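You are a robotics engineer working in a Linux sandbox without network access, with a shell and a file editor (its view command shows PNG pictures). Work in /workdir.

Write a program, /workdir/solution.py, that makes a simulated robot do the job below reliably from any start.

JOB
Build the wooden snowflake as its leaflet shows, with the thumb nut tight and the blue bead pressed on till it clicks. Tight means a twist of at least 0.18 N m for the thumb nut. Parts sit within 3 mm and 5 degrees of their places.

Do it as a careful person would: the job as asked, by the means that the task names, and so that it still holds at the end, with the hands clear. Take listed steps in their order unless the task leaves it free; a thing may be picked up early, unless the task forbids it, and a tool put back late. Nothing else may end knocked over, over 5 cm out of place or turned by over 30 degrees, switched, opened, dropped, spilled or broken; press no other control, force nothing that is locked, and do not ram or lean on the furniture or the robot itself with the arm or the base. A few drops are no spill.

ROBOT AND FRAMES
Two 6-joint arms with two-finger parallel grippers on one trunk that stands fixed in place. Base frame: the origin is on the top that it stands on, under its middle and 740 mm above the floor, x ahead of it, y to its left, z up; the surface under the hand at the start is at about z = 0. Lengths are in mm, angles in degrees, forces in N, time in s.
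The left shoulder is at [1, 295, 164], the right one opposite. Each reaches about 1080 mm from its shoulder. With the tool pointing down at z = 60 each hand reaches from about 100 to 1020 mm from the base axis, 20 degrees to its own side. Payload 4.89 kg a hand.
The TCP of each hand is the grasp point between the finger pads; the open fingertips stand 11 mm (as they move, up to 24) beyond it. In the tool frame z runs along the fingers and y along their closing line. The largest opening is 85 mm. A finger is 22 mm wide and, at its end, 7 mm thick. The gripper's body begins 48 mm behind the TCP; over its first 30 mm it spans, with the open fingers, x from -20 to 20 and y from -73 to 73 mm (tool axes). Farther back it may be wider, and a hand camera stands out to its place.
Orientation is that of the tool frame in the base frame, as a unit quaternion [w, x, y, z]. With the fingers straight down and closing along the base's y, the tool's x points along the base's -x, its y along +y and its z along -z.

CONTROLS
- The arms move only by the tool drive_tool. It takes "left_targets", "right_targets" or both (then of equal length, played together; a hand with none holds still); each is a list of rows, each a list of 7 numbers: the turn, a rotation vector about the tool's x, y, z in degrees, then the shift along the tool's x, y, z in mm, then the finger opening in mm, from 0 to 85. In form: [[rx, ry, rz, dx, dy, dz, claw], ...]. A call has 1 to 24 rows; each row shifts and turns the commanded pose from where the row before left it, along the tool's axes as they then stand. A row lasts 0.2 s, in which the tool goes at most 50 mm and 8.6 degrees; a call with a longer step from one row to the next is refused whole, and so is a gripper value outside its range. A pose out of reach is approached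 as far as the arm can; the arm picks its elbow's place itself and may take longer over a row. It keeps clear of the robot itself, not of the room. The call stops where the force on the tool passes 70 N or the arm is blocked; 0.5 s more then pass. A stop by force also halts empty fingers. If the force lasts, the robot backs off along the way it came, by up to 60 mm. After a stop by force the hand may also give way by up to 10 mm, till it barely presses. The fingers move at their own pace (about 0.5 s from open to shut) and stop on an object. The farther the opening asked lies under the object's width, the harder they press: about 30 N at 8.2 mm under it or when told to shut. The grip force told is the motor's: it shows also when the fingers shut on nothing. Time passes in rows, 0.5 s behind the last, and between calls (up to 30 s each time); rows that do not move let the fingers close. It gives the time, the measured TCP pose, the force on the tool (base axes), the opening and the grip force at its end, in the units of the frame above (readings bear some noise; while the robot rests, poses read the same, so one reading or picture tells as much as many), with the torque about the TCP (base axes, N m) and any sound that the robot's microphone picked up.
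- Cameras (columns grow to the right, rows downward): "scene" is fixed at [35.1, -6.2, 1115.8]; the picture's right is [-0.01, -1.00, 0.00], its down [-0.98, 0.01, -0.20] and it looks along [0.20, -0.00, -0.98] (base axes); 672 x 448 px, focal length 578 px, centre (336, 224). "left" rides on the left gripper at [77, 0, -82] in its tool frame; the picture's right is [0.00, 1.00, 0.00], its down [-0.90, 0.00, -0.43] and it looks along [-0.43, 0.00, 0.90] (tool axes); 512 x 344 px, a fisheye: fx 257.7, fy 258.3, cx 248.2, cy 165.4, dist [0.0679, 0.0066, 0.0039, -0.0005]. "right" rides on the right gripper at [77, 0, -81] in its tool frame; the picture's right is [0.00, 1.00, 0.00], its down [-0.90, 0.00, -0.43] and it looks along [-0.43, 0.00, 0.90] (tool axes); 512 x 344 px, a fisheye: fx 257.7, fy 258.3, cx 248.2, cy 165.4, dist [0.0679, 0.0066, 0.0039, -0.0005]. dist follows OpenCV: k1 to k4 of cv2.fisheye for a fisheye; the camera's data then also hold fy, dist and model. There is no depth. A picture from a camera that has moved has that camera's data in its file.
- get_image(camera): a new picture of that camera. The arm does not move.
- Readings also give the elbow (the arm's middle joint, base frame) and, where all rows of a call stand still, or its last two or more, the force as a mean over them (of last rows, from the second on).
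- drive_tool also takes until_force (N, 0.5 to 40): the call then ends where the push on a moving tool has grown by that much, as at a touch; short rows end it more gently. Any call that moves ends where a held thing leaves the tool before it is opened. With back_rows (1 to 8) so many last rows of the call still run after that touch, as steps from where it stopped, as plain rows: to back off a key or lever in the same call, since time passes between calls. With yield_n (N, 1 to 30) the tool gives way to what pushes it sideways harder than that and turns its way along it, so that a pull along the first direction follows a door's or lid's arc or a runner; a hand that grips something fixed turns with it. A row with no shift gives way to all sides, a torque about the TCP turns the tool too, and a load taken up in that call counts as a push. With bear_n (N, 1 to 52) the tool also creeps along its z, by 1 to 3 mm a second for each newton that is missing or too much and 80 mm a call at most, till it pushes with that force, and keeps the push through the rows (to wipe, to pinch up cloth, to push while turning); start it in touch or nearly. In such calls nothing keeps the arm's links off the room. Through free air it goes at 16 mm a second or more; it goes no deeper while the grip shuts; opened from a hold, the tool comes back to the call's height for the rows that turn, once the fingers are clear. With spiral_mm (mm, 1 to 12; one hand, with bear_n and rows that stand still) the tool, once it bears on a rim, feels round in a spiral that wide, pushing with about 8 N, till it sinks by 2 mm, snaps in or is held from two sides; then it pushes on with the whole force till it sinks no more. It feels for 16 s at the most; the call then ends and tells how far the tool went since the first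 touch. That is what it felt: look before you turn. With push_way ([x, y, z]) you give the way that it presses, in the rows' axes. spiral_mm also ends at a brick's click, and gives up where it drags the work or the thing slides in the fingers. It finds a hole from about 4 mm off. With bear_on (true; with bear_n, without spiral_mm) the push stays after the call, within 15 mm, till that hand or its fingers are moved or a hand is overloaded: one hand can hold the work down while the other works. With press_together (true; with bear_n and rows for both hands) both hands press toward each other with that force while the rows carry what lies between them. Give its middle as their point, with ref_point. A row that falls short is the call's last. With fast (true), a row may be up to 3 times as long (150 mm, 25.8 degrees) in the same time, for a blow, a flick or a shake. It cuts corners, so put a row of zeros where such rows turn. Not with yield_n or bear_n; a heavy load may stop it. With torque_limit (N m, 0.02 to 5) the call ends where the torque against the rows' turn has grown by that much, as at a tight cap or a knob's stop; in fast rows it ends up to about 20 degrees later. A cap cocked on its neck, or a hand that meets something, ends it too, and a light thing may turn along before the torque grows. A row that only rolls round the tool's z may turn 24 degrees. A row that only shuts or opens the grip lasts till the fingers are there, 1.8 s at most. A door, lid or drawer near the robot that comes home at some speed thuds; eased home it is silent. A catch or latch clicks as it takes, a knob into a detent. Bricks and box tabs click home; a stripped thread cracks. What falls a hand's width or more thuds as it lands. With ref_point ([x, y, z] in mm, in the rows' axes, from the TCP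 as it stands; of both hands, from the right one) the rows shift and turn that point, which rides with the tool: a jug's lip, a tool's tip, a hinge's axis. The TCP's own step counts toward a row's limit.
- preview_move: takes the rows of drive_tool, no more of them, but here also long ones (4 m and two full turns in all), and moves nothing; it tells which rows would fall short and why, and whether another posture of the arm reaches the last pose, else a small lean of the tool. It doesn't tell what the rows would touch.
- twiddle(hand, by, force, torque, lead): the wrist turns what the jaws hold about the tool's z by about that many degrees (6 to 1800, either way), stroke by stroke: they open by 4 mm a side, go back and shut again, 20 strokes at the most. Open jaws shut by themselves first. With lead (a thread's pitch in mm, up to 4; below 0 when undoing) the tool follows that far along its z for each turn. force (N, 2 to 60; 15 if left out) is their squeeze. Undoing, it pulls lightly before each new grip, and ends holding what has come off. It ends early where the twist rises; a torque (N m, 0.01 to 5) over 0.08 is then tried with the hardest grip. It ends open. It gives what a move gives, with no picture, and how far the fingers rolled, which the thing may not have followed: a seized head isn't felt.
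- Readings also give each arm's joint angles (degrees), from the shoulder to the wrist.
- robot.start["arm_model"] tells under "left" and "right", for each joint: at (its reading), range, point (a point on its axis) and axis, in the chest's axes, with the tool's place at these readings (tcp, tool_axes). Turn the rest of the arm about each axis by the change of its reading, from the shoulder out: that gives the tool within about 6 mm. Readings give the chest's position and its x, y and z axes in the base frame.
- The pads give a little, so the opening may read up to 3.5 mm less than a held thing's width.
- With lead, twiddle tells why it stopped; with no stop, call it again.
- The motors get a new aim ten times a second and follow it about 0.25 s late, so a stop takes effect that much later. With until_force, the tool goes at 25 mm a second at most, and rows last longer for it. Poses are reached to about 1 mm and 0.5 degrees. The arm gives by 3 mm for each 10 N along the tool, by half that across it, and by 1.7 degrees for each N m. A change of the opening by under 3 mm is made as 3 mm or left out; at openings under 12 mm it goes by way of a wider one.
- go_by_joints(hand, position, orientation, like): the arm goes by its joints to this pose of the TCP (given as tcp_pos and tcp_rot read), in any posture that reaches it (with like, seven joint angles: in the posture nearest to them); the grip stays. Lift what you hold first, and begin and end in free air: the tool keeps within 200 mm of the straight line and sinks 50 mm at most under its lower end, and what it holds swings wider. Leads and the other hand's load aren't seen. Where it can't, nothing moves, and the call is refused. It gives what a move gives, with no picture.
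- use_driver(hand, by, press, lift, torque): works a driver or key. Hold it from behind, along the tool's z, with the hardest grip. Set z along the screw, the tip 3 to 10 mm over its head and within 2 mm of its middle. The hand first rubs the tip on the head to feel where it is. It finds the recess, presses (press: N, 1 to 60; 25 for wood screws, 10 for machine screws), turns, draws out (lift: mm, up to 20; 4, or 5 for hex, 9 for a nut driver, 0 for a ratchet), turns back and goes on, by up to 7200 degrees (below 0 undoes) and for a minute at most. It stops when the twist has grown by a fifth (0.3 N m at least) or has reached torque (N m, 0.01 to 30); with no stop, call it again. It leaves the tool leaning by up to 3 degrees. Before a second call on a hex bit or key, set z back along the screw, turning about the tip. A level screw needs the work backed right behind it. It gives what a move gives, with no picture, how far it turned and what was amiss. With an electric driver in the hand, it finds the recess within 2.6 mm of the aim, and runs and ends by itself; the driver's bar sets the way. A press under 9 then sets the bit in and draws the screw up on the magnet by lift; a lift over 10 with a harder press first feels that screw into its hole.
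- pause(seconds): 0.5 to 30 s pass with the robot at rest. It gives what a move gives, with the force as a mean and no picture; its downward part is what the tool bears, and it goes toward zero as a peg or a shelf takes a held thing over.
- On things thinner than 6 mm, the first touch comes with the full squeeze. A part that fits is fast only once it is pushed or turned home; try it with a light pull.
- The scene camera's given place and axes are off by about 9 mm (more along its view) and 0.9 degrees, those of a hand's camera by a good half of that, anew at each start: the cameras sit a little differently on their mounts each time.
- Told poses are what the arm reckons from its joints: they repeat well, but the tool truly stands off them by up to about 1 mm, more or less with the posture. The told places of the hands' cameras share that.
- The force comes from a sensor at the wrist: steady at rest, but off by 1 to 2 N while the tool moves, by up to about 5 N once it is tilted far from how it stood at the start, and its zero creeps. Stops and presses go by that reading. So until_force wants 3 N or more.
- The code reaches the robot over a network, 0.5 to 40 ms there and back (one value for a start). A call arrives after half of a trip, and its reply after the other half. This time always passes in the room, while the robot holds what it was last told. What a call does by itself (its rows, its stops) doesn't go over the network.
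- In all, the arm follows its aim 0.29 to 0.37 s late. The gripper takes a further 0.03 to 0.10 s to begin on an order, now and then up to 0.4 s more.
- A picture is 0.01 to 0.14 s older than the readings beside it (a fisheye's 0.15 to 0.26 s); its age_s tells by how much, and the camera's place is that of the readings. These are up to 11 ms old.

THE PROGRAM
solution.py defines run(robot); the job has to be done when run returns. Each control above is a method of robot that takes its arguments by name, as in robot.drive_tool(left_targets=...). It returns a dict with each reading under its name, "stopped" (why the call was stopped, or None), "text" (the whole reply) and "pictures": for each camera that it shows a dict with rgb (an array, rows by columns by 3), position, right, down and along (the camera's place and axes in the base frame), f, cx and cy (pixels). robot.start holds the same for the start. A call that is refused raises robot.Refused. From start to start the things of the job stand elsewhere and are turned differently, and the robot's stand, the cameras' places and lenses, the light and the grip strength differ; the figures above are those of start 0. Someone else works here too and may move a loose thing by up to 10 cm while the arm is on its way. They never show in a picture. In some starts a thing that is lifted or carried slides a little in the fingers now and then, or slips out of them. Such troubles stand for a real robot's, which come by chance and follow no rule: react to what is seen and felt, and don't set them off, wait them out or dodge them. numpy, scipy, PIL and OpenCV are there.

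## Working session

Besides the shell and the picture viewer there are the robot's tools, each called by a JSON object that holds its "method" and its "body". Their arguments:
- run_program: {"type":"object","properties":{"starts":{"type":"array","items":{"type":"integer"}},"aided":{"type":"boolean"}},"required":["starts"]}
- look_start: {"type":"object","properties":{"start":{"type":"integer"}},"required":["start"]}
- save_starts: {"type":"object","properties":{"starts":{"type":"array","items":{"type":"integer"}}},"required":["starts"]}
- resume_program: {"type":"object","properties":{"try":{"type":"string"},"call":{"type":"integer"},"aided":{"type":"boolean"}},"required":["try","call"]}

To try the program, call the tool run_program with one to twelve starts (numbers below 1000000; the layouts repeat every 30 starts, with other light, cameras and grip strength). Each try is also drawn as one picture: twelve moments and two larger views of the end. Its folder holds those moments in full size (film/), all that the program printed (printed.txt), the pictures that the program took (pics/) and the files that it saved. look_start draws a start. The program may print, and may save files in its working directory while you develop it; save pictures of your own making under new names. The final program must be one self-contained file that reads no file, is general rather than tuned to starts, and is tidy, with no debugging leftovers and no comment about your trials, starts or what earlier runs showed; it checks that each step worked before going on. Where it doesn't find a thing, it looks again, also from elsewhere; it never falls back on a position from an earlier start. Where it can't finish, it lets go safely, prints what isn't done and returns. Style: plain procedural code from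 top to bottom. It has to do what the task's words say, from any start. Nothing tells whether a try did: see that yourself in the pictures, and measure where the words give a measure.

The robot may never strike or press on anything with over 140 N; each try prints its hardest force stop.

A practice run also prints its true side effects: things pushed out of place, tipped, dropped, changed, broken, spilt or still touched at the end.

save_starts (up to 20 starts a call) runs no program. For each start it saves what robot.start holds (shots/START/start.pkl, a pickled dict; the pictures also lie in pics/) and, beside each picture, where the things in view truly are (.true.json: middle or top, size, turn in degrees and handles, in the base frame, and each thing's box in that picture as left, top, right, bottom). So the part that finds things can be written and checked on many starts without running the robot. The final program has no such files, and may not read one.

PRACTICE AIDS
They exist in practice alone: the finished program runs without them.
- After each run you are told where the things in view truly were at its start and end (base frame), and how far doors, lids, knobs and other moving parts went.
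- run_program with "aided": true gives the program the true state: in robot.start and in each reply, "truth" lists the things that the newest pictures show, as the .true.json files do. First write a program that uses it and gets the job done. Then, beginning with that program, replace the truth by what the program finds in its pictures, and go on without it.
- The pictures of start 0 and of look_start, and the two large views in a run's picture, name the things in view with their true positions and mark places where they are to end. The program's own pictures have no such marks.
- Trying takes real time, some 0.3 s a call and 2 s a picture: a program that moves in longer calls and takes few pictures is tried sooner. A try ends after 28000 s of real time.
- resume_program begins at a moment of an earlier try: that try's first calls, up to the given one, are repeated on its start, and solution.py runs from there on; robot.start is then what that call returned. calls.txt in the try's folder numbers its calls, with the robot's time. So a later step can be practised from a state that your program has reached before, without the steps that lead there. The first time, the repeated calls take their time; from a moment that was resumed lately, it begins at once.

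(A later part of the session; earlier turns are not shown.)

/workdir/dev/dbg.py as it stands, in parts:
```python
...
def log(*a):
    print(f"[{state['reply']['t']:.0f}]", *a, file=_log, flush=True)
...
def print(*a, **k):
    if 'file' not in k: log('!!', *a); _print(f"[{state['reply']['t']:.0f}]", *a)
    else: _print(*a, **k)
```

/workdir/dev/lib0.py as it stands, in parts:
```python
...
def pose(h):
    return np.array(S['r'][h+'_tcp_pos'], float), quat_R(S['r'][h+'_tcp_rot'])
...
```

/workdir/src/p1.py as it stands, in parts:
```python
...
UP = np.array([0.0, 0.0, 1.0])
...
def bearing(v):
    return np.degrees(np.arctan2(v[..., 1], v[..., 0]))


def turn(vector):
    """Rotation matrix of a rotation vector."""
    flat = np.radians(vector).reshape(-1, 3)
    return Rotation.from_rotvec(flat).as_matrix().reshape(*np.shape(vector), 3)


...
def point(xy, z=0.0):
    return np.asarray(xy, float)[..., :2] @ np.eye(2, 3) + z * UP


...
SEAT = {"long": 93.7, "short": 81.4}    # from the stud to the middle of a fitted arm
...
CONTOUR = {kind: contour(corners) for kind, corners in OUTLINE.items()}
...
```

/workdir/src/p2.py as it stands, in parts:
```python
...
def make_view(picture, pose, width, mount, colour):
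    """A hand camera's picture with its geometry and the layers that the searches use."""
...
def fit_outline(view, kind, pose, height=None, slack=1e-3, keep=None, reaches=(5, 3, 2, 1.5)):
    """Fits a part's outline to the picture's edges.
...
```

```bash
cd /workdir && grep -v "drive\|obs\|plan" runs/012_start2/log.txt | awk -F'[][]' '$2>470' | cut -c1-170 | head -150
```

```text
[471] took left short [ 571.16 -334.58  171.39] cost 0 w 19.6 24.5 [27.48 -0.1  26.8 ]
[475]   fit 53 short d [-1.29  0.82] -0.8 z 1.06 [-0.15 -0.01] vis 0.99 fit 0.97 76
[475]   fit 53 hub d [-0.07  0.04] 0.07 z 0.0 [ 0. -0.] vis 0.26 fit 1.0 318
[475] hub 53 [376.39  51.44  10.7 ]
[477]   lineup 0.9 [-0.62 -0.07] 0.18
[480]   fit 54 short d [1.18 0.04] 0.04 z 0.0 [-0.  0.] vis 0.96 fit 1.0 48
[482] SEATED left 11
[494] took left short [ 480.37 -385.26  158.07] cost 0 w 19.6 23.7 [26.87 -0.19 26.1 ]
[498]   fit 56 short d [-1.28 -0.32] 0.59 z 1.18 [-0.1  -0.02] vis 0.99 fit 0.97 76
[498]   fit 56 hub d [-0.27 -0.15] -0.02 z 0.0 [ 0. -0.] vis 0.31 fit 1.0 284
[498] hub 56 [376.14  51.24  10.68]
[501]   lineup 1.7 [-0.14  0.13] 0.35
[503]   fit 57 short d [1.33 0.34] 0.03 z 0.0 [-0.  0.] vis 1.0 fit 1.0 46
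[503] !! fit_arm: the arm did not drop into its pocket
[511] put [160.   100.   211.08]
[520] took left short [ 162.19  100.49 -148.94] cost 0 w 19.6 24.1 [27.44 -0.06 26.6 ]
[522]   fit 59 short d [-0.79 -1.02] 1.84 z 0.0 [-0.19 -0.06] vis 0.99 fit 0.93 76
[522]   fit 59 hub d [-0.16 -0.01] 0.01 z 0.0 [-0. -0.] vis 0.27 fit 1.0 284
[522] hub 59 [375.99  51.21  10.69]
[527]   lineup 3.6 [-0.72 -0.1 ] 0.65
[530]   fit 60 short d [0.53 0.48] -0.02 z 0.0 [-0. -0.] vis 1.0 fit 1.0 46
[532] SEATED left 9
[547] took left short [ 293.29 -140.06   82.7 ] cost 0 w 19.6 25.0 [27.89 -0.08 26.6 ]
[550]   fit 62 short d [-0.98 -0.61] 0.54 z 1.1 [-0.09 -0.01] vis 1.0 fit 1.0 78
[550]   fit 62 hub d [-0.2   0.26] -0.04 z 0.0 [0. 0.] vis 0.39 fit 1.0 250
[550] hub 62 [375.74  51.42  10.64]
[556]   lineup 4.4 [-0.24  0.2 ] -0.83
[558]   fit 63 short d [1.23 0.19] 0.02 z -0.0 [-0. -0.] vis 1.0 fit 1.0 48
[558] !! fit_arm: the arm did not drop into its pocket
[566] put [350.   280.   110.48]
[575] took left short [350.43 280.78 110.67] cost 0 w 19.6 25.2 [27.18  0.33 26.4 ]
[578]   fit 65 short d [-0.75  0.7 ] -0.76 z 1.04 [-0.11 -0.  ] vis 1.0 fit 0.97 76
[578]   fit 65 hub d [-0.09  0.36] -0.01 z 0.0 [0. 0.] vis 0.4 fit 1.0 250
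[578] hub 65 [375.58  51.76  10.63]
[581]   lineup 1.8 [-0.1   0.18] -0.36
[584]   fit 66 short d [ 1.11 -0.61] -0.02 z 0.0 [-0.  0.] vis 1.0 fit 1.0 46
[584] !! fit_arm: the arm did not drop into its pocket
[591] put [380.   280.    86.14]
[601] took left short [381.01 280.51  86.53] cost 0 w 19.6 24.5 [27.4   0.21 26.  ]
[603]   fit 68 short d [-1.14  0.92] -1.85 z 0.86 [-0.04  0.02] vis 0.99 fit 0.97 76
[603]   fit 68 hub d [ 0.12 -0.14] 0.02 z 0.0 [-0.  0.] vis 0.38 fit 1.0 250
[603] hub 68 [375.72  51.64  10.65]
[605]   lineup 0.9 [-0.26 -0.01] 0.44
[608]   fit 69 short d [1.18 0.05] 0.06 z 0.0 [-0. -0.] vis 0.96 fit 1.0 46
[611] SEATED left 3
[626] took right short [181.21 -18.84 126.88] cost 0 w 19.6 24.9 [27.38  0.07 26.4 ]
[629]   fit 71 short d [-0.86  0.75] 0.71 z 1.21 [0.15 0.01] vis 0.95 fit 0.96 76
[629]   fit 71 hub d [-0.35 -1.4 ] 0.16 z 0.0 [0. 0.] vis 0.29 fit 1.0 216
[629] hub 71 [375.64  50.2   10.81]
[630]   lineup 0.0 [-0.33 -0.17] -0.1
[632]   fit 72 short d [ 2.41 -0.11] -0.1 z 0.0 [-0. -0.] vis 0.91 fit 0.52 46
[632] !! fit_arm: the arm did not drop into its pocket
[641] put [370.   280.   101.01]
[650] took right short [371.7  280.81 101.25] cost 0 w 19.6 25.1 [27.79 -0.14 26.  ]
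[652]   fit 74 short d [-1.02  0.76] 0.58 z 1.3 [0.22 0.07] vis 0.95 fit 0.97 78
[652]   fit 74 hub d [-0.14 -0.05] -0.03 z 0.0 [0. 0.] vis 0.3 fit 1.0 216
[652] hub 74 [375.51  50.12  10.78]
[654]   lineup 0.0 [-0.1  -0.18] -0.06
[656]   fit 75 short d [ 1.8  -0.44] -0.14 z 0.0 [0. 0.] vis 0.98 fit 1.0 48
[656] !! fit_arm: the arm did not drop into its pocket
[664] put [360.   260.   174.33]
[674] took right short [360.4  259.82 173.83] cost 0 w 19.6 24.8 [27.05 -0.17 26.5 ]
[677]   fit 77 short d [-1.32 -0.03] 2.04 z 1.08 [ 0.27 -0.04] vis 0.99 fit 0.96 76
[677]   fit 77 hub d [ 0.07 -0.08] -0.08 z -0.0 [-0. -0.] vis 0.3 fit 1.0 216
[677] hub 77 [375.6   50.06  10.7 ]
[678]   lineup 0.0 [-0.24  0.22] -0.36
[680]   fit 78 short d [ 1.25 -0.11] -0.11 z 0.0 [-0.  0.] vis 0.98 fit 1.0 46
[680] !! fit_arm: the arm did not drop into its pocket
[689] put [160.    90.   218.72]
[698] took right short [ 160.82   90.61 -141.58] cost 0 w 19.6 24.9 [27.   -0.24 26.  ]
[701]   fit 80 short d [-1.93  0.99] -0.43 z 1.18 [ 0.38 -0.01] vis 0.96 fit 0.97 76
[701]   fit 80 hub d [ 0.23 -0.05] 0.07 z -0.0 [-0. -0.] vis 0.3 fit 1.0 216
[701] hub 80 [375.83  50.05  10.77]
[702]   lineup 0.0 [-0.23  0.03] -0.23
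[705]   fit 81 short d [1.67 0.12] -0.02 z 0.0 [-0.  0.] vis 0.9 fit 1.0 48
[705] !! fit_arm: the arm did not drop into its pocket
[713] put [200.   -40.   131.92]
[722] took right short [199.78 -39.38 131.66] cost 60 w 19.6 24.5 [27.89  0.02 26.4 ]
[725]   fit 83 short d [-0.93  0.25] 1.72 z 1.46 [0.26 0.03] vis 0.99 fit 0.99 78
[725]   fit 83 hub d [-0.31 -0.11] 0.15 z -0.0 [-0. -0.] vis 0.3 fit 1.0 216
[725] hub 83 [375.55  49.89  10.92]
[726]   lineup 0.0 [ 0.06 -0.2 ] 0.07
[729]   fit 84 short d [ 1.25 -0.05] -0.06 z 0.0 [-0.  0.] vis 0.96 fit 1.0 48
[729] !! fit_arm: the arm did not drop into its pocket
[738] put [170.    80.    73.41]
[748] took right short [170.48  80.39  73.52] cost 0 w 19.6 25.2 [27.55 -0.07 26.9 ]
[751]   fit 86 short d [-0.73  1.1 ] -0.51 z 0.57 [0.25 0.04] vis 0.99 fit 0.96 76
[751]   fit 86 hub d [ 0.1  -0.03] 0.01 z 0.0 [0. 0.] vis 0.31 fit 1.0 216
[751] hub 86 [375.66  49.88  10.93]
[753]   lineup 0.9 [-0.19 -0.04] -0.32
[755]   fit 87 short d [1.47 0.16] -0.05 z 0.0 [-0.  0.] vis 0.91 fit 1.0 46
[755] !! fit_arm: the arm did not drop into its pocket
[763] put [450.   240.   169.26]
[774] took right short [450.5  238.91 169.02] cost 0 w 19.6 24.5 [27.48 -0.32 25.8 ]
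[777]   fit 89 short d [-2.32 -0.22] 2.16 z 1.14 [0.41 0.02] vis 1.0 fit 0.97 76
[777]   fit 89 hub d [-0.12 -0.17] 0.05 z 0.0 [0. 0.] vis 0.31 fit 1.0 216
[777] hub 89 [375.57  49.69  10.99]
[780]   lineup 2.7 [-0.64 -0.1 ] 0.46
[783]   fit 90 short d [ 1.63 -0.03] -0.21 z 0.0 [-0. -0.] vis 0.98 fit 1.0 48
[783] !! fit_arm: the arm did not drop into its pocket
[791] put [390.   250.   166.47]
[801] took right short [390.32 248.9  166.18] cost 60 w 19.6 24.6 [26.98 -0.04 26.6 ]
[804]   fit 92 short d [-2.13  0.49] 0.97 z 1.18 [ 0.49 -0.01] vis 0.99 fit 0.99 76
[804]   fit 92 hub d [-0.03  0.2 ] 0.06 z 0.0 [0. 0.] vis 0.33 fit 1.0 216
[804] hub 92 [375.5   49.88  11.05]
[807]   lineup 1.8 [-0.04  0.04] 0.22
[809]   fit 93 short d [1.38 0.06] 0.12 z 0.0 [-0.  0.] vis 0.96 fit 1.0 48
[809] !! fit_arm: the arm did not drop into its pocket
[818] put [330.   250.    37.66]
[828] took right short [330.34 249.15  37.63] cost 0 w 19.6 25.1 [28.52 -0.02 26.3 ]
[831]   fit 95 short d [ 0.26 -0.34] -0.61 z -0.52 [0.01 0.  ] vis 1.0 fit 1.0 78
[831]   fit 95 hub d [-0.12  0.06] -0.04 z 0.0 [-0.  0.] vis 0.31 fit 1.0 216
[831] hub 95 [375.37  49.91  11.01]
[833]   lineup 0.9 [-0.18  0.21] 0.07
[836]   fit 96 short d [-0.3   0.34] 0.2 z 0.0 [0. 0.] vis 1.0 fit 1.0 46
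[838] SEATED right 1
[850] took right short [ 318.81 -477.72  312.59] cost 40 w 15.6 24.5 [ 0.85  0.11 26.1 ]
[857] put [ 380.   -390.    348.26]
[866] took right short [ 380.95 -390.44  -11.81] cost 0 w 19.6 24.2 [28.32  0.07 26.  ]
[870]   fit 99 short d [-0.85  0.06] -1.51 z 0.87 [0.07 0.04] vis 1.0 fit 0.99 78
[870]   fit 99 hub d [ 0.41 -0.05] -0.17 z 0.0 [-0. -0.] vis 0.26 fit 1.0 182
[870] hub 99 [375.78  49.94  10.84]
[876]   lineup 5.3 [ 0.42 -0.26] 0.17
[879]   fit 100 short d [0.46 0.02] 0.08 z 0.0 [-0. -0.] vis 1.0 fit 1.0 48
[882] SEATED right 15
[893] took right short [ 224.18 -361.19  297.88] cost 300 w 74.8 30.3 [-0.07  7.6  20.2 ]
[900] put [ 280.   -320.    318.43]
[918] took left short [ 280.11 -320.53  -41.55] cost 0 w 19.6 24.7 [27.14 -0.12 26.6 ]
[925]   fit 103 short d [-0.24  0.76] -1.63 z -0.44 [0.   0.05] vis 1.0 fit 0.99 76
[925]   fit 103 hub d [-0.16  1.03] -0.11 z 0.0 [0. 0.] vis 0.58 fit 1.0 148
[925] hub 103 [375.43  50.92  10.73]
[927]   lineup 0.9 [-0.81  0.07] 0.24
[930]   fit 104 short d [-0.18 -0.32] 0.14 z 0.0 [-0.  0.] vis 1.0 fit 1.0 44
[932] SEATED left 5
[945] took left short [ 163.01 -210.51  203.43] cost 208 w 15.6 20.7 [-16.02  -0.18  27.4 ]
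[952] put [ 220.   -140.    259.63]
[966] took left short [ 219.77 -141.07 -100.83] cost 0 w 19.6 25.2 [27.28  0.02 26.1 ]
[971]   fit 107 short d [-0.58  0.14] 0.19 z 0.44 [-0.07 -0.03] vis 1.0 fit 1.0 76
[971]   fit 107 hub d [ 0.38 -0.27] -0.02 z 0.0 [0. 0.] vis 0.54 fit 1.0 114
[971] hub 107 [375.86  50.73  10.71]
[972]   lineup 0.0 [-0.1   0.01] -0.18
[975]   fit 108 short d [ 0.43 -0.18] -0.01 z 0.0 [-0.  0.] vis 1.0 fit 1.0 46
[977] SEATED left 7
```

```bash
cd /workdir && cat > dev/ld.py <<'EOF'
import sys, pickle, numpy as np, cv2
src = ''.join(open(f'/workdir/src/p{i}.py').read() for i in range(1,9) if __import__('os').path.exists(f'/workdir/src/p{i}.py'))
exec(src)
np.set_printoptions(precision=2, suppress=True, linewidth=200)
def load(run, n):
    p = pickle.load(open(f'/workdir/runs/{run}/v{n}.pkl','rb'))
    p['rgb'] = cv2.imdecode(p['jpg'], 1)[..., ::-1]
    v = make_view(p, p['pose'], p['width'], p['mount'], p['colour'])
    v['rgb'] = p['rgb']
    return v, p
def sheet(ims, name, cols=2, scale=1):
    ims = [cv2.resize(np.ascontiguousarray(i), None, fx=scale, fy=scale, interpolation=cv2.INTER_CUBIC) for i in ims]
    while len(ims) % cols: ims.append(0*ims[0])
    cv2.imwrite(name, np.vstack([np.hstack(ims[i:i+cols]) for i in range(0,len(ims),cols)])[..., ::-1])
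EOF
cat > dev/t1.py <<'EOF'
exec(open('/workdir/dev/ld.py').read())
sheet([load('012_start2', n)[0]['rgb'] for n in (53,54,71,72,95,96)], '/workdir/pics/a.png', 2, 1.5)
EOF
python dev/t1.py; grep -v "drive\|obs\|plan" runs/012_start0/log.txt | awk -F'[][]' '$2>240' | cut -c1-150 | grep -B4 -A1 '!!'
```

```text
[241]   fit 29 long d [ 0.06 -0.44] -0.24 z 0.0 [0. 0.] vis 0.7 fit 1.0 20
[243] SEATED left 0
[254] took left long [285.16 280.45   3.04] cost 0 w 35.6 23.5 [-5.18  0.03 24.6 ]
[258]   fit 31 long d [-2.56 -0.  ] -0.22 z 3.42 [ 0.02 -0.06] vis 0.87 fit 0.71 71
[258] !! fit_arm: the arm has shifted in the fingers
[265] put [ 170.   -130.    292.66]
--
[589]   fit 68 hub d [0.67 0.09] -0.21 z 0.0 [-0. -0.] vis 0.32 fit 1.0 182
[589] hub 68 [275.31  75.92  27.08]
[594]   lineup 3.5 [-0.25 -0.12] 0.78
[596]   fit 69 short d [1.39 0.09] 0.15 z 0.0 [-0.  0.] vis 0.93 fit 1.0 46
[596] !! fit_arm: the arm did not drop into its pocket
[604] put [450.   210.   346.88]
--
[639] hub 74 [274.92  76.29  27.15]
[643]   lineup 3.5 [-0.21 -0.01] -0.27
[646]   fit 75 short d [0.94 0.01] 0.09 z 0.0 [-0. -0.] vis 0.98 fit 1.0 46
[648] SEATED left 3
[662] !! fit_arm: the short part slipped out
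[734] !! fit_arm: not found: short
[748] took right short [  96.2  -280.12  161.1 ] cost 348 w 73.6 23.2 [ -0.05 -10.58  20.4 ]
--
[778]   fit 95 hub d [-0.42 -0.56] 0.09 z 0.0 [0. 0.] vis 0.51 fit 1.0 114
[778] hub 95 [274.79  75.6   27.24]
[781]   lineup 1.8 [-0.68 -0.06] 0.4
[784]   fit 96 short d [1.33 0.06] 0.03 z 0.0 [-0.  0.] vis 1.0 fit 1.0 48
[784] !! fit_arm: the arm did not drop into its pocket
[793] put [ 250.   -130.    173.07]
```

View /workdir/pics/a.png

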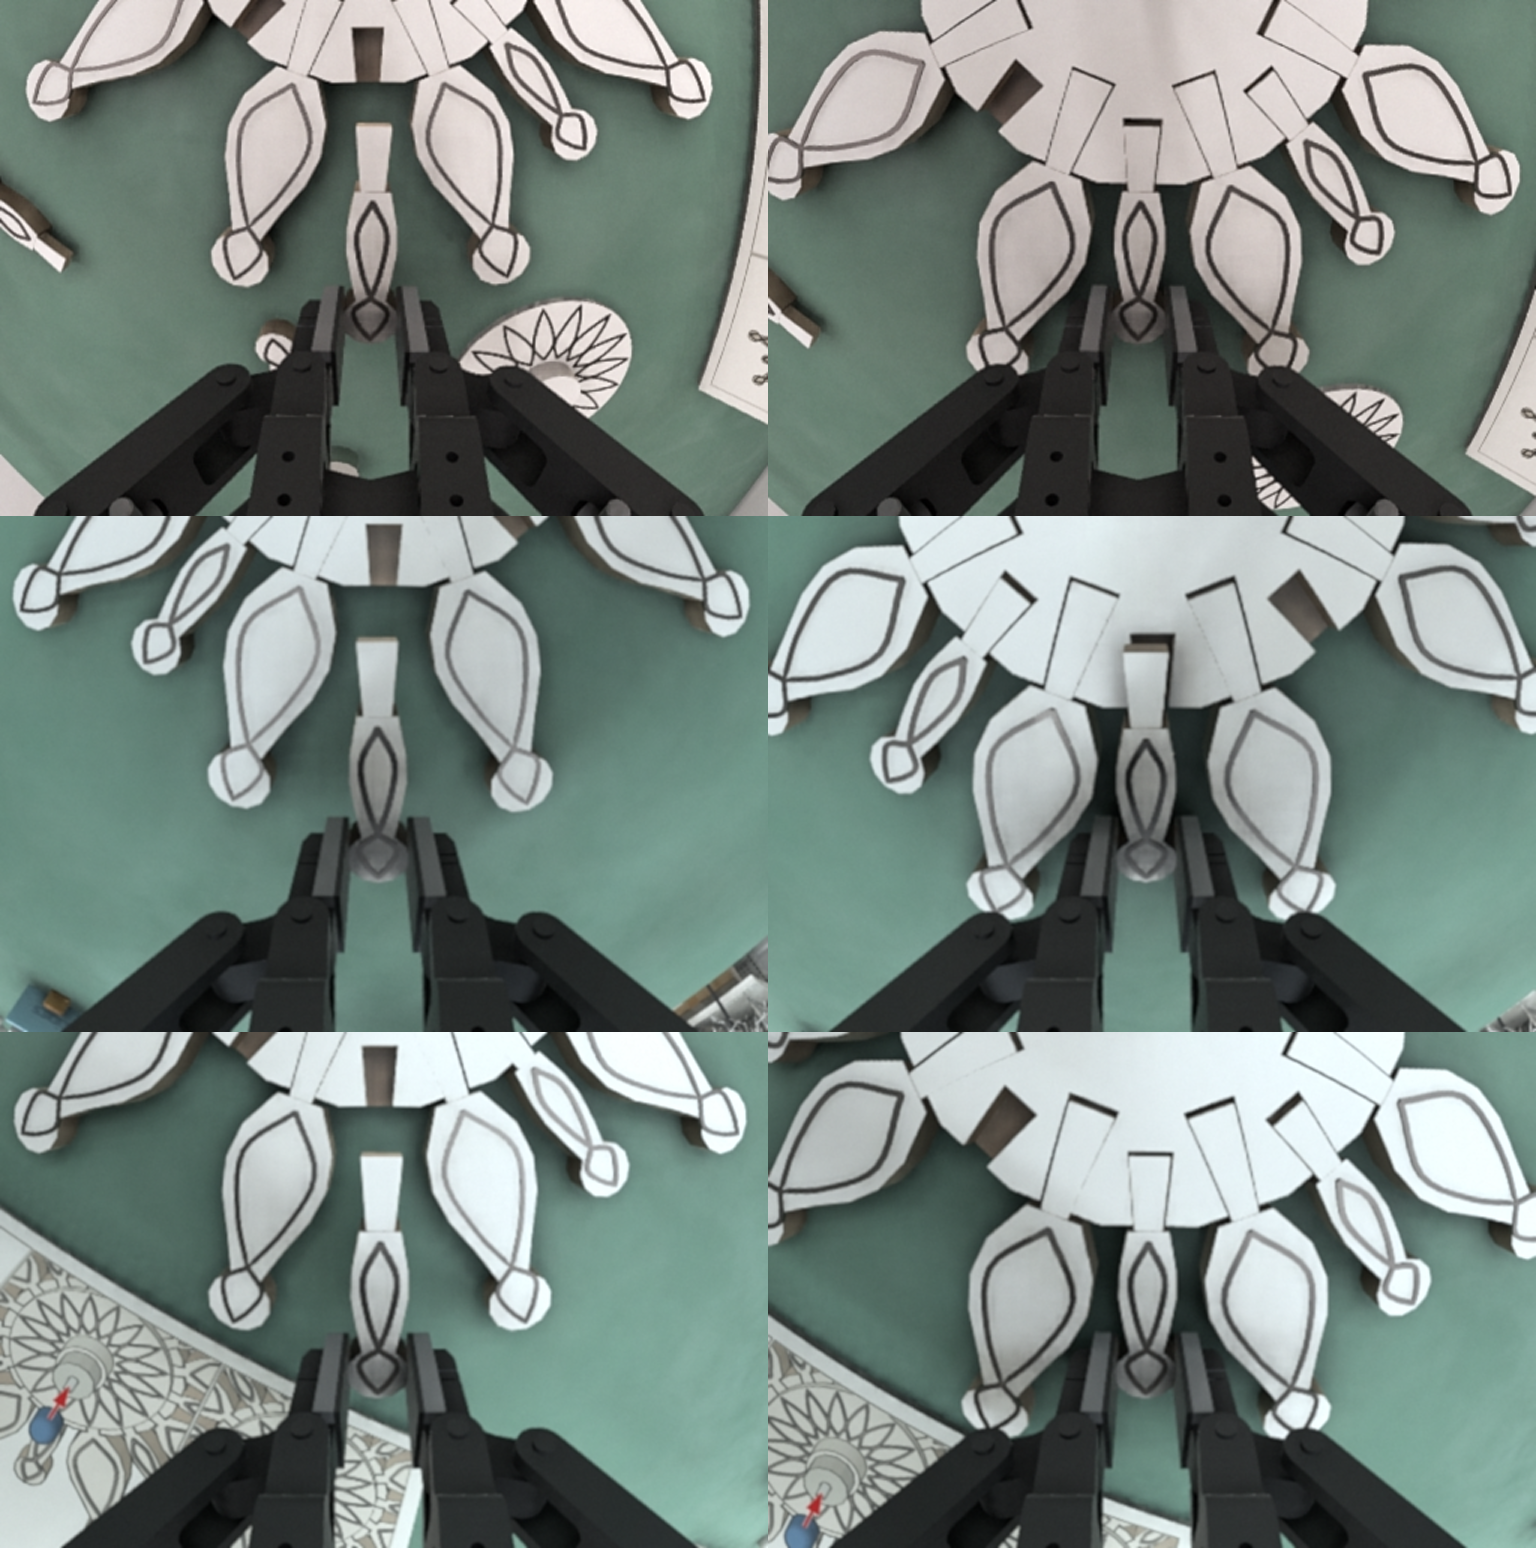

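```bash
cd /workdir && cat > dev/t2.py <<'EOF'
exec(open('/workdir/dev/ld.py').read())
import glob,re
def hp(held, pose):
    position, axes = pose
    yaw = bearing((axes @ held["axes"].T)[:, 0])
    origin = position - turn(yaw * UP) @ held["position"]
    return np.array([*origin[:2], yaw]), origin[2]
for run in ('012_start0','012_start2'):
    ns = sorted(int(re.findall(r'v(\d+)',f.split('/')[-1])[0]) for f in glob.glob(f'/workdir/runs/{run}/v*.pkl'))
    for n in ns:
        v,p = load(run,n)
        if not p['held']: continue
        held=p['held']; pose,h = hp(held,p['pose'])
        if h<20: continue
        out=[]
        for w in (0.5,0.0,-0.3):
            rgb=p['rgb'].astype(np.float32)
            v['light']=cv2.GaussianBlur(np.log(np.maximum(w*rgb[...,0]+(1-w)*rgb[...,2],0)+30),(0,0),0.5)
            keep = CONTOUR[held["kind"]][0][:, 0] < held["position"][0] - 8
            full, vis, fit = fit_outline(v, held["kind"], pose, h + 12, 1.5, keep, (8, 6, 4, 2.5, 1.5, 1.5))
            d=(point(full)-point(pose))@turn(pose[2]*UP)
            out.append(f"d {d[0]:5.2f} {d[1]:5.2f} z {full[3]-12-h:5.2f} p {full[4]:5.2f} fit {fit:.2f}")
        print(run[-1],n,held['kind'][0],' | '.join(out))
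EOF
python dev/t2.py
```

```text
0 25 l d  0.02  0.25 z  0.14 p -0.14 fit 0.98 | d  0.04  0.25 z  0.11 p -0.19 fit 0.98 | d  0.06  0.23 z  0.12 p -0.28 fit 1.00
0 28 l d  0.25  0.65 z  0.15 p -0.16 fit 0.98 | d  0.28  0.59 z  0.15 p -0.29 fit 1.00 | d  0.28  0.59 z  0.13 p -0.33 fit 1.00
0 31 l d -2.56 -0.00 z  3.42 p  0.02 fit 0.71 | d -2.61  0.08 z  3.83 p -0.13 fit 0.79 | d -2.58  0.02 z  3.97 p -0.34 fit 0.79
0 33 l d -0.10 -0.09 z  0.57 p -0.03 fit 0.88 | d  0.20 -0.04 z -0.05 p  0.11 fit 1.00 | d  0.23 -0.04 z -0.12 p  0.05 fit 1.00
0 36 l d -0.27 -0.45 z  0.32 p -0.38 fit 0.98 | d -0.23 -0.45 z  0.27 p -0.47 fit 0.98 | d -0.24 -0.45 z  0.30 p -0.54 fit 0.98
0 39 l d  0.27 -0.61 z  0.41 p -0.31 fit 1.00 | d  0.27 -0.64 z  0.35 p -0.30 fit 1.00 | d  0.27 -0.65 z  0.34 p -0.32 fit 1.00
0 42 l d  1.07  0.26 z  0.33 p -0.43 fit 1.00 | d  1.08  0.28 z  0.29 p -0.51 fit 0.98 | d  1.08  0.28 z  0.28 p -0.54 fit 0.98
0 46 l d  1.36 -0.51 z  0.28 p -0.46 fit 0.89 | d  1.45 -0.52 z  0.08 p -0.46 fit 1.00 | d  1.46 -0.52 z  0.07 p -0.50 fit 1.00
0 50 l d  0.89 -0.60 z  0.56 p -0.37 fit 0.97 | d  0.90 -0.61 z  0.58 p -0.45 fit 0.97 | d  0.91 -0.60 z  0.57 p -0.48 fit 0.98
0 53 s d -0.87  0.03 z  0.92 p  0.79 fit 0.99 | d -0.67  0.03 z  0.52 p  0.58 fit 0.96 | d -0.64  0.04 z  0.47 p  0.52 fit 0.96
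0 56 s d -0.47 -0.50 z  1.45 p  0.34 fit 1.00 | d -0.44 -0.51 z  1.34 p  0.26 fit 1.00 | d -0.38 -0.51 z  1.21 p  0.19 fit 1.00
0 59 s d  0.14  0.14 z  0.90 p -0.05 fit 1.00 | d  0.22  0.14 z  0.77 p -0.16 fit 1.00 | d  0.25  0.14 z  0.72 p -0.23 fit 1.00
0 62 s d  0.64 -0.21 z -0.09 p -0.31 fit 0.96 | d  0.71 -0.21 z -0.20 p -0.41 fit 0.99 | d  0.75 -0.20 z -0.26 p -0.44 fit 1.00
0 65 s d -0.93 -0.03 z -0.36 p -0.11 fit 0.99 | d -0.91 -0.03 z -0.39 p -0.18 fit 1.00 | d -0.89 -0.03 z -0.42 p -0.20 fit 1.00
0 68 s d -0.44  0.58 z  1.22 p -0.17 fit 0.97 | d -0.38  0.58 z  1.15 p -0.14 fit 0.97 | d -0.34  0.58 z  1.10 p -0.13 fit 0.99
0 71 s d -0.43  0.55 z  1.07 p  0.01 fit 1.00 | d -0.36  0.56 z  0.96 p  0.03 fit 1.00 | d -0.31  0.56 z  0.88 p  0.07 fit 1.00
0 74 s d -0.77 -0.36 z  0.97 p  0.10 fit 0.97 | d  0.13 -0.34 z -0.35 p  0.03 fit 0.97 | d  0.14 -0.34 z -0.40 p  0.03 fit 0.99
0 95 s d -1.68 -0.00 z  0.84 p  0.11 fit 0.97 | d -1.66  0.00 z  0.86 p  0.12 fit 0.97 | d -1.63  0.00 z  0.88 p  0.14 fit 0.97
0 98 s d -1.23 -0.36 z  1.25 p  0.22 fit 1.00 | d -1.17 -0.36 z  1.17 p  0.29 fit 1.00 | d -1.12 -0.35 z  1.08 p  0.31 fit 1.00
2 21 l d  0.56  0.87 z  0.21 p -0.05 fit 1.00 | d  0.49  0.88 z  0.38 p -0.17 fit 1.00 | d  0.49  0.88 z  0.39 p -0.21 fit 1.00
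2 24 l d -0.06  0.85 z  0.77 p -0.33 fit 0.97 | d -0.04  0.85 z  0.77 p -0.43 fit 0.97 | d -0.03  0.85 z  0.76 p -0.48 fit 0.97
2 27 l d -1.32  0.45 z  0.87 p -0.59 fit 1.00 | d -1.29  0.46 z  0.84 p -0.68 fit 1.00 | d -1.28  0.45 z  0.81 p -0.69 fit 1.00
2 30 l d -2.58  0.07 z  4.37 p -0.21 fit 0.75 | d  0.43  0.11 z  0.01 p -0.55 fit 0.98 | d  0.45  0.11 z -0.05 p -0.57 fit 1.00
2 32 l d  0.04 -0.26 z  0.05 p -0.27 fit 0.98 | d  0.07 -0.26 z  0.02 p -0.36 fit 0.98 | d  0.10 -0.25 z  0.02 p -0.47 fit 1.00
2 35 l d  0.23 -0.02 z  0.35 p -0.52 fit 0.89 | d  0.19 -0.01 z  0.41 p -0.55 fit 0.89 | d  0.43 -0.05 z  0.02 p -0.55 fit 1.00
2 39 l d -1.15  0.58 z  1.16 p -0.29 fit 0.82 | d -0.52  0.40 z  0.40 p -0.65 fit 1.00 | d -0.51  0.40 z  0.39 p -0.68 fit 1.00
2 43 l d  0.86  0.14 z -0.12 p -0.17 fit 0.89 | d  0.90  0.16 z -0.16 p -0.26 fit 0.89 | d  0.73  0.17 z  0.21 p -0.38 fit 1.00
2 47 l d  0.27  0.10 z  0.13 p  0.17 fit 1.00 | d  0.33  0.11 z  0.04 p  0.05 fit 1.00 | d  0.34  0.12 z  0.09 p -0.09 fit 1.00
2 50 s d  0.25 -0.02 z -0.27 p -0.29 fit 0.95 | d  0.36 -0.01 z -0.39 p -0.20 fit 1.00 | d  0.36 -0.01 z -0.40 p -0.19 fit 1.00
2 53 s d -1.29  0.82 z  1.06 p -0.15 fit 0.97 | d -1.26  0.82 z  1.04 p -0.14 fit 0.97 | d -1.25  0.82 z  1.04 p -0.14 fit 0.97
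2 56 s d -1.28 -0.32 z  1.18 p -0.10 fit 0.97 | d -1.26 -0.32 z  1.22 p -0.15 fit 0.97 | d -1.19 -0.32 z  1.22 p -0.06 fit 0.99
2 59 s d -0.79 -1.02 z  0.00 p -0.19 fit 0.93 | d -0.53 -1.02 z -0.45 p -0.28 fit 1.00 | d -0.51 -1.02 z -0.49 p -0.30 fit 1.00
2 62 s d -0.98 -0.61 z  1.10 p -0.09 fit 1.00 | d -0.96 -0.61 z  1.06 p -0.05 fit 1.00 | d -0.92 -0.61 z  1.02 p -0.01 fit 1.00
2 65 s d -0.75  0.70 z  1.04 p -0.11 fit 0.97 | d -0.70  0.70 z  1.03 p -0.08 fit 0.96 | d -0.68  0.70 z  1.03 p -0.10 fit 0.97
2 68 s d -1.14  0.92 z  0.86 p -0.04 fit 0.97 | d -0.23  0.91 z -0.28 p -0.22 fit 0.97 | d -0.16  0.91 z -0.40 p -0.25 fit 0.99
2 71 s d -0.86  0.75 z  1.21 p  0.15 fit 0.96 | d -0.84  0.75 z  1.29 p  0.16 fit 0.99 | d  0.44  0.77 z -0.42 p -0.13 fit 0.97
2 74 s d -1.02  0.76 z  1.30 p  0.22 fit 0.97 | d -0.98  0.76 z  1.24 p  0.27 fit 0.97 | d  0.26  0.79 z -0.56 p  0.06 fit 0.99
2 77 s d -1.32 -0.03 z  1.08 p  0.27 fit 0.96 | d -0.27 -0.02 z -0.48 p -0.13 fit 0.95 | d -0.24 -0.01 z -0.53 p -0.13 fit 1.00
2 80 s d -1.93  0.99 z  1.18 p  0.38 fit 0.97 | d -1.90  0.99 z  1.17 p  0.41 fit 0.97 | d -1.79  0.99 z  1.22 p  0.51 fit 1.00
2 83 s d -0.93  0.25 z  1.46 p  0.26 fit 0.99 | d -0.89  0.25 z  1.40 p  0.28 fit 1.00 | d -0.84  0.25 z  1.34 p  0.34 fit 1.00
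2 86 s d -0.73  1.10 z  0.57 p  0.25 fit 0.96 | d  0.47  1.14 z -0.88 p  0.05 fit 1.00 | d  0.48  1.13 z -0.92 p  0.08 fit 1.00
2 89 s d -2.32 -0.22 z  1.14 p  0.41 fit 0.97 | d -1.18 -0.20 z -0.48 p  0.09 fit 1.00 | d -1.17 -0.21 z -0.50 p  0.11 fit 1.00
2 92 s d -2.13  0.49 z  1.18 p  0.49 fit 0.99 | d -1.65  0.49 z  0.55 p  0.30 fit 0.92 | d -0.92  0.51 z -0.62 p  0.18 fit 1.00
2 95 s d  0.26 -0.34 z -0.52 p  0.01 fit 1.00 | d  0.28 -0.34 z -0.57 p  0.00 fit 1.00 | d  0.27 -0.35 z -0.59 p  0.03 fit 1.00
2 99 s d -0.85  0.06 z  0.87 p  0.07 fit 0.99 | d -0.68  0.05 z  0.73 p  0.12 fit 1.00 | d -0.28  0.06 z  0.10 p -0.16 fit 0.96
2 103 s d -0.24  0.76 z -0.44 p  0.00 fit 0.99 | d -0.22  0.76 z -0.52 p -0.06 fit 1.00 | d -0.20  0.75 z -0.56 p -0.10 fit 1.00
2 107 s d -0.58  0.14 z  0.44 p -0.07 fit 1.00 | d -0.54  0.14 z  0.36 p -0.16 fit 1.00 | d -0.52  0.15 z  0.31 p -0.19 fit 1.00
```

```bash
cd /workdir && cat > dev/t2.py <<'EOF'
exec(open('/workdir/dev/ld.py').read())
import glob,re
def hp(held, pose):
    position, axes = pose
    yaw = bearing((axes @ held["axes"].T)[:, 0])
    origin = position - turn(yaw * UP) @ held["position"]
    return np.array([*origin[:2], yaw]), origin[2]
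for run in ('012_start0','012_start2'):
    ns = sorted(int(re.findall(r'v(\d+)',f.split('/')[-1])[0]) for f in glob.glob(f'/workdir/runs/{run}/v*.pkl'))
    for n in ns:
        v,p = load(run,n)
        if not p['held']: continue
        held=p['held']; pose,h = hp(held,p['pose'])
        if h<20: continue
        out=[]
        rgb=p['rgb'].astype(np.float32)
        v['light']=cv2.GaussianBlur(np.log(rgb[...,2]+30),(0,0),0.5)
        pts,nor=CONTOUR[held["kind"]]
        cam=(v['position']-point(pose))@turn(pose[2]*UP)
        wall=((cam-pts)*nor).sum(1)
        for keep,sl in (((pts[:,0]<held['position'][0]-8)&(wall<5),1.5),((wall<5)&(np.abs(pts[:,0]-held['position'][0])>6),1.5),((wall<5)&(np.abs(pts[:,0]-held['position'][0])>6),1e-3)):
            full, vis, fit = fit_outline(v, held["kind"], pose, h + 12, sl, keep, (8, 6, 4, 2.5, 1.5, 1.5))
            d=(point(full)-point(pose))@turn(pose[2]*UP)
            out.append(f"d {d[0]:5.2f} {d[1]:5.2f} z {full[3]-12-h:5.2f} p {full[4]:5.2f} fit {fit:.2f} {int(vis*keep.sum())}")
        v2,p2=load(run,n+1); s=''
        if p2['held']:
            pose2,h2=hp(held,p2['pose'])
            keep=(pts[:,0]>64-SEAT[held['kind']])&(wall<5)&(np.abs(pts[:,0]-held['position'][0])>6)
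            full,vis,fit=fit_outline(v2,held['kind'],pose2,12,1e-3,keep,(5,4,2.5,1.5))
            d=(point(full)-point(pose2))@turn(pose2[2]*UP); s=f"seated {d[0]:5.2f} {d[1]:5.2f} {fit:.2f} h {h2:.1f}"
        print(run[-1],n,held['kind'][0],' | '.join(out), s)
EOF
python dev/t2.py
```

```text
0 25 l d  0.23  0.23 z  0.00 p -0.01 fit 1.00 36 | d  0.41  0.26 z -0.48 p -0.21 fit 0.98 90 | d  0.02  0.26 z -0.00 p -0.00 fit 0.99 90 seated  1.11  0.10 1.00 h 0.9
0 28 l d  0.71  0.55 z  0.00 p -0.03 fit 1.00 36 | d  0.48  0.63 z -0.19 p -0.34 fit 0.93 90 | d  0.72  0.65 z  0.00 p -0.00 fit 0.93 90 seated  1.88  0.38 1.00 h 0.8
0 31 l d  0.30 -0.03 z  0.00 p -0.01 fit 1.00 36 | d -0.12 -0.01 z -0.42 p -0.48 fit 0.92 90 | d -0.16 -0.02 z  0.00 p -0.00 fit 0.93 90 
0 33 l d  0.69 -0.06 z  0.00 p -0.08 fit 1.00 36 | d -0.00 -0.05 z -0.45 p -0.06 fit 0.96 90 | d -0.62 -0.07 z -0.00 p  0.00 fit 0.96 90 seated  1.02  0.00 1.00 h 0.8
0 36 l d  0.37 -0.34 z  0.00 p -0.04 fit 1.00 36 | d -0.22 -0.35 z -0.52 p -0.29 fit 0.99 90 | d -0.59 -0.38 z  0.00 p -0.00 fit 0.99 90 seated  0.47 -0.22 1.00 h 0.8
0 39 l d  1.20 -0.66 z  0.01 p -0.01 fit 1.00 36 | d  0.72 -0.65 z -0.32 p -0.44 fit 1.00 90 | d  0.87 -0.67 z  0.00 p -0.00 fit 1.00 90 seated  0.96 -0.95 1.00 h 0.6
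0 42 l d  1.75  0.26 z  0.01 p -0.09 fit 1.00 36 | d  1.25  0.38 z -0.46 p -0.44 fit 1.00 90 | d  1.22  0.36 z  0.00 p -0.00 fit 1.00 90 seated  2.13  0.22 1.00 h 0.6
0 46 l d  2.13 -0.45 z  0.01 p -0.11 fit 1.00 36 | d  1.58 -0.43 z -0.34 p -0.67 fit 0.99 91 | d  2.08 -0.45 z  0.00 p -0.00 fit 0.99 91 seated  3.87 -0.10 1.00 h 0.9
0 50 l d  1.74 -0.53 z  0.01 p -0.12 fit 1.00 36 | d  1.31 -0.52 z -0.31 p  0.01 fit 0.99 91 | d  0.81 -0.52 z -0.00 p  0.00 fit 0.99 91 seated  2.71 -0.53 1.00 h 0.6
0 53 s d -0.18  0.03 z -0.19 p  0.40 fit 0.97 68 | d -0.17  0.03 z -0.08 p  0.12 fit 0.85 79 | d -0.24  0.03 z -0.00 p  0.00 fit 0.85 79 seated  0.15  0.00 0.87 h 1.2
0 56 s d  0.22 -0.51 z  0.37 p -0.06 fit 1.00 66 | d  0.23 -0.51 z  0.25 p  0.18 fit 0.91 77 | d  0.31 -0.51 z  0.00 p -0.00 fit 0.91 77 seated  0.64 -0.12 0.96 h 0.7
0 59 s d  0.64  0.14 z  0.31 p -0.24 fit 1.00 67 | d  0.62  0.13 z  0.16 p  0.11 fit 0.99 78 | d  0.68  0.13 z  0.00 p  0.00 fit 0.99 78 seated  1.31  0.03 1.00 h 1.0
0 62 s d  0.68 -0.19 z  0.19 p -0.11 fit 1.00 68 | d  0.69 -0.19 z  0.16 p -0.09 fit 0.86 79 | d  0.74 -0.20 z  0.00 p -0.00 fit 0.86 79 seated  0.85 -0.37 0.93 h 0.9
0 65 s d -0.99 -0.05 z -0.02 p  0.07 fit 1.00 68 | d -0.99 -0.05 z -0.01 p  0.07 fit 0.86 79 | d -1.00 -0.05 z -0.00 p  0.00 fit 0.86 79 seated -1.22 -0.23 0.96 h -0.0
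0 68 s d  0.51  0.60 z  0.17 p -0.21 fit 1.00 65 | d  0.52  0.61 z  0.12 p -0.17 fit 0.87 75 | d  0.59  0.61 z  0.00 p -0.00 fit 0.87 75 seated  0.87  0.67 1.00 h 0.0
0 71 s d  0.30  0.59 z  0.16 p -0.13 fit 1.00 67 | d  0.30  0.59 z  0.15 p -0.13 fit 0.87 77 | d  0.37  0.59 z  0.00 p -0.00 fit 0.87 77 seated  0.54  0.62 1.00 h 0.6
0 74 s d  0.22 -0.33 z -0.24 p  0.16 fit 1.00 68 | d  0.22 -0.33 z -0.24 p  0.17 fit 0.87 78 | d  0.13 -0.34 z -0.00 p  0.00 fit 0.87 78 seated  0.61 -0.31 1.00 h 1.2
0 95 s d -0.83  0.03 z -0.07 p  0.10 fit 1.00 68 | d -0.80  0.02 z  0.08 p -0.37 fit 0.95 78 | d -0.58  0.03 z  0.00 p -0.00 fit 0.95 78 seated -0.43  0.04 0.98 h 0.0
0 98 s d -0.15 -0.31 z -0.19 p  0.10 fit 1.00 68 | d -0.13 -0.31 z -0.08 p -0.21 fit 0.95 78 | d -0.09 -0.31 z  0.00 p -0.00 fit 0.95 78 seated -0.01 -0.34 0.98 h 0.4
2 21 l d  1.61  0.86 z  0.01 p  0.05 fit 0.94 36 | d  0.63  0.97 z -0.16 p -0.11 fit 0.93 91 | d  0.59  0.99 z -0.00 p -0.00 fit 0.94 90 seated  2.29  1.09 1.00 h 1.1
2 24 l d  1.45  0.83 z  0.01 p -0.13 fit 0.94 36 | d  0.41  0.89 z -0.57 p -0.41 fit 0.97 92 | d  0.09  0.87 z  0.00 p -0.00 fit 0.93 92 seated  1.20  0.85 1.00 h 0.6
2 27 l d  0.03  0.49 z  0.00 p -0.12 fit 0.97 36 | d -1.66  0.50 z  0.16 p -0.62 fit 0.85 89 | d -0.78  0.49 z  0.00 p -0.00 fit 0.86 90 seated -0.00  0.85 1.00 h 0.8
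2 30 l d  1.32  0.14 z  0.01 p -0.21 fit 0.94 36 | d  0.63  0.09 z -0.81 p  0.01 fit 1.00 90 | d -0.75  0.09 z -0.00 p  0.00 fit 1.00 90 
2 32 l d  0.84 -0.24 z  0.01 p -0.21 fit 1.00 36 | d  1.46 -0.30 z -0.77 p  0.04 fit 0.91 90 | d  0.03 -0.31 z -0.00 p  0.00 fit 0.91 90 seated  0.49 -0.64 1.00 h 0.0
2 35 l d  0.43 -0.01 z  0.00 p -0.06 fit 1.00 36 | d  0.31  0.03 z -0.40 p -0.19 fit 1.00 90 | d  0.01  0.04 z -0.00 p -0.00 fit 1.00 90 seated -0.31 -0.28 1.00 h 0.4
2 39 l d -0.45  0.53 z -0.00 p -0.20 fit 1.00 36 | d -0.78  0.50 z -0.13 p -0.40 fit 0.99 91 | d -0.41  0.50 z  0.00 p -0.00 fit 0.99 91 seated  0.65  0.28 1.00 h 0.7
2 43 l d  0.74  0.14 z  0.00 p -0.09 fit 1.00 36 | d  0.20  0.17 z  0.12 p -0.21 fit 0.79 90 | d  0.64  0.17 z  0.00 p -0.00 fit 0.80 90 seated  0.99  0.41 1.00 h 0.0
2 47 l d  0.17  0.13 z  0.00 p  0.00 fit 1.00 36 | d  0.28  0.10 z -0.24 p -0.16 fit 0.84 90 | d  0.10  0.10 z -0.00 p -0.00 fit 0.84 90 seated  1.18  0.05 1.00 h 0.2
2 50 s d  0.17 -0.01 z  0.04 p  0.02 fit 1.00 68 | d  0.17 -0.01 z -0.04 p  0.24 fit 0.92 78 | d  0.05 -0.01 z -0.00 p  0.00 fit 0.94 78 seated  0.28  0.00 1.00 h 0.7
2 53 s d -0.30  0.81 z -0.01 p  0.03 fit 1.00 67 | d -0.31  0.81 z -0.02 p  0.04 fit 0.87 77 | d -0.31  0.81 z -0.00 p  0.00 fit 0.87 77 seated -0.23  0.85 1.00 h 0.2
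2 56 s d -0.25 -0.31 z -0.06 p  0.01 fit 1.00 67 | d -0.25 -0.31 z -0.06 p  0.01 fit 0.86 78 | d -0.27 -0.31 z -0.00 p  0.00 fit 0.86 78 seated -0.06  0.03 0.96 h 0.0
2 59 s d -0.53 -1.02 z -0.19 p -0.09 fit 1.00 67 | d -0.53 -1.02 z -0.18 p -0.14 fit 0.91 77 | d -0.59 -1.01 z -0.00 p -0.00 fit 0.91 77 seated  0.06 -0.54 0.98 h 0.8
2 62 s d  0.18 -0.60 z -0.41 p  0.05 fit 0.99 68 | d  0.19 -0.60 z -0.39 p  0.03 fit 0.96 78 | d -0.11 -0.60 z -0.00 p  0.00 fit 0.96 78 seated  1.00 -0.40 0.98 h 1.6
2 65 s d  0.27  0.70 z -0.19 p -0.05 fit 1.00 67 | d  0.25  0.70 z -0.30 p  0.24 fit 0.88 77 | d  0.11  0.70 z -0.00 p  0.00 fit 0.88 77 seated  0.57  0.08 1.00 h 0.8
2 68 s d -0.12  0.90 z -0.14 p -0.04 fit 1.00 66 | d -0.14  0.91 z -0.18 p  0.10 fit 0.88 76 | d -0.26  0.91 z -0.00 p  0.00 fit 0.88 76 seated -0.01  0.93 1.00 h 0.4
2 71 s d  0.50  0.77 z -0.31 p  0.09 fit 1.00 65 | d  0.51  0.77 z -0.21 p -0.25 fit 0.93 75 | d  0.46  0.77 z  0.00 p -0.00 fit 0.93 75 seated  0.37  0.35 0.51 h 0.9
2 74 s d  0.37  0.81 z -0.37 p  0.19 fit 1.00 64 | d  0.40  0.81 z -0.31 p  0.00 fit 0.93 73 | d  0.20  0.80 z -0.00 p  0.00 fit 0.93 73 seated  0.32  0.24 0.77 h 0.5
2 77 s d -0.28 -0.01 z -0.18 p  0.13 fit 1.00 68 | d -0.28 -0.01 z -0.18 p  0.13 fit 0.87 78 | d -0.33 -0.01 z -0.00 p  0.00 fit 0.87 77 seated  0.10 -0.09 0.94 h 0.6
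2 80 s d -1.06  1.00 z  0.04 p  0.19 fit 1.00 66 | d -1.06  1.00 z  0.04 p  0.19 fit 0.86 77 | d -1.02  1.01 z  0.00 p  0.00 fit 0.86 76 seated -0.12  1.11 0.90 h 0.7
2 83 s d  0.14  0.29 z  0.06 p  0.19 fit 1.00 67 | d  0.14  0.29 z  0.06 p  0.19 fit 0.88 76 | d  0.16  0.28 z -0.00 p  0.00 fit 0.88 76 seated  0.30  0.24 0.94 h 0.4
2 86 s d  0.45  1.12 z -0.57 p  0.43 fit 1.00 67 | d  0.48  1.14 z -0.39 p  0.05 fit 0.93 75 | d  0.15  1.12 z -0.00 p  0.00 fit 0.95 76 seated  0.76  1.28 1.00 h 0.6
2 89 s d -1.12 -0.20 z -0.28 p  0.32 fit 1.00 68 | d -1.09 -0.19 z -0.12 p -0.23 fit 0.94 77 | d -1.09 -0.19 z  0.00 p -0.00 fit 0.94 77 seated -0.19 -0.19 0.98 h 1.1
2 92 s d -0.94  0.50 z -0.34 p  0.43 fit 1.00 67 | d -0.91  0.50 z -0.18 p -0.07 fit 0.94 77 | d -1.01  0.50 z -0.00 p  0.00 fit 0.94 77 seated -0.99  0.57 0.96 h 0.1
2 95 s d  0.05 -0.34 z -0.20 p  0.34 fit 1.00 68 | d  0.09 -0.34 z -0.15 p  0.11 fit 0.96 76 | d -0.04 -0.35 z -0.00 p  0.00 fit 0.96 76 seated -0.00  0.01 0.96 h 0.5
2 99 s d -0.11  0.06 z  0.20 p -0.10 fit 1.00 68 | d -0.14  0.06 z  0.19 p -0.05 fit 0.91 76 | d -0.01  0.06 z  0.00 p -0.00 fit 0.89 76 seated -0.17  0.07 1.00 h 0.7
2 103 s d -0.32  0.75 z -0.29 p  0.02 fit 1.00 68 | d -0.31  0.75 z -0.27 p -0.04 fit 0.96 78 | d -0.47  0.75 z -0.00 p  0.00 fit 0.96 78 seated -0.69  0.46 1.00 h 0.4
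2 107 s d -0.34  0.14 z  0.18 p -0.05 fit 1.00 68 | d -0.34  0.14 z  0.18 p -0.05 fit 0.87 78 | d -0.27  0.14 z  0.00 p -0.00 fit 0.87 78 seated -0.19 -0.02 0.98 h 0.5
```

```bash
cd /workdir && grep -v "joints allow" runs/012_start0/log.txt | awk -F'[][]' '$2>646 && $2<770' | cut -c1-220; sed -n 1,5p runs/012_start0/calls.txt | cut -c1-200; awk '{print}' runs/012_start0/calls.txt | grep -n "t=66[0-4]\| 66[0-4]\.[0-9]" | cut -c1-250 | head; ls runs/012_start0 | grep -v pkl
```

```text
[648] SEATED left 3
[655] obs 76 right [ 194. -246.  170.] seen sn list bchns
[662] !! fit_arm: the short part slipped out
[668] obs 77 right [ 118. -240.  383.] seen nb list bchn
[672] obs 78 right [ 139. -343.  382.] seen b list bchn
[675] obs 79 right [ 154. -310.  338.] seen b list bchn
[679] obs 80 right [ 114. -335.  362.] seen nb list bchn
[685] obs 81 right [ 552. -199.  317.] seen  list bchn
[690] obs 82 right [ 589. -143.  373.] seen  list bchn
[694] obs 83 right [  63. -292.  378.] seen b list bchn
[701] obs 84 left [182. 866. 344.] seen  list bchn
[706] obs 85 left [468. 896. 361.] seen bb list bbbchn
[709] obs 86 left [484. 941. 369.] seen b list bbbchn
[713] obs 87 left [464. 731. 317.] seen  list bbbchn
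[716] obs 88 left [505. 723. 328.] seen  list bbbchn
[719] obs 89 left [481. 674. 347.] seen  list bbbchn
[723] obs 90 left [476. 910. 333.] seen bb list bbbchn
[729] obs 91 right [ 548. -234.  324.] seen  list bbbchn
[734] obs 92 right [ 147. -188.  344.] seen sb list bbbchns
[734] !! fit_arm: not found: short
[734] plan right 3 [[124.0, -259.0, 269.0], [170.0, -226.0, 183.0], [121.0, -208.0, 65.0]]
[740] obs 93 right [ 122. -209.  170.] seen sn list bbbchns
[748] took right short [  96.2  -280.12  161.1 ] cost 348 w 73.6 23.2 [ -0.05 -10.58  20.4 ]
[756] put [ 190.   -140.    164.15]
[768] obs 94 left [ 245. -151.  187.] seen sb list bbbchns
1 5.8 s drive_tool
2 11.3 s drive_tool
3 13.6 s drive_tool
4 14.6 s pause
5 14.6 s get_image
458:458 660.6 s drive_tool
459:459 661.5 s drive_tool
460:460 662.4 s drive_tool
461:461 663.5 s drive_tool
462:462 664.5 s drive_tool
calls.txt
film
film.png
log.txt
pics
printed.txt
solution.py
```

```bash
cd /workdir && cat > dev/t1.py <<'EOF'
exec(open('/workdir/dev/ld.py').read())
sheet([load('012_start0', n)[0]['rgb'] for n in (76,77,78,85,92,93)], '/workdir/pics/a.png', 2, 1.5)
v,p=load('012_start0',76)
print(p['pose'], [ (t['kind'],t['pose']) for t in p['things']])
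EOF
python dev/t1.py
```

```text
(array([ 194.7, -246.3,   65. ]), array([[-0.66, -0.46, -0.6 ],
       [-0.34,  0.89, -0.31],
       [ 0.67, -0.  , -0.74]])) [('cover', array([ 561.2 , -228.61,   -0.  ])), ('hub', array([274.92,  76.29,  27.15])), ('short', array([ 126.46, -281.72,  117.48])), ('bead', array([ 244.19, -220.36,    0.  ])), ('nut', array([ 265.05, -401.97,   -0.  ]))]
```

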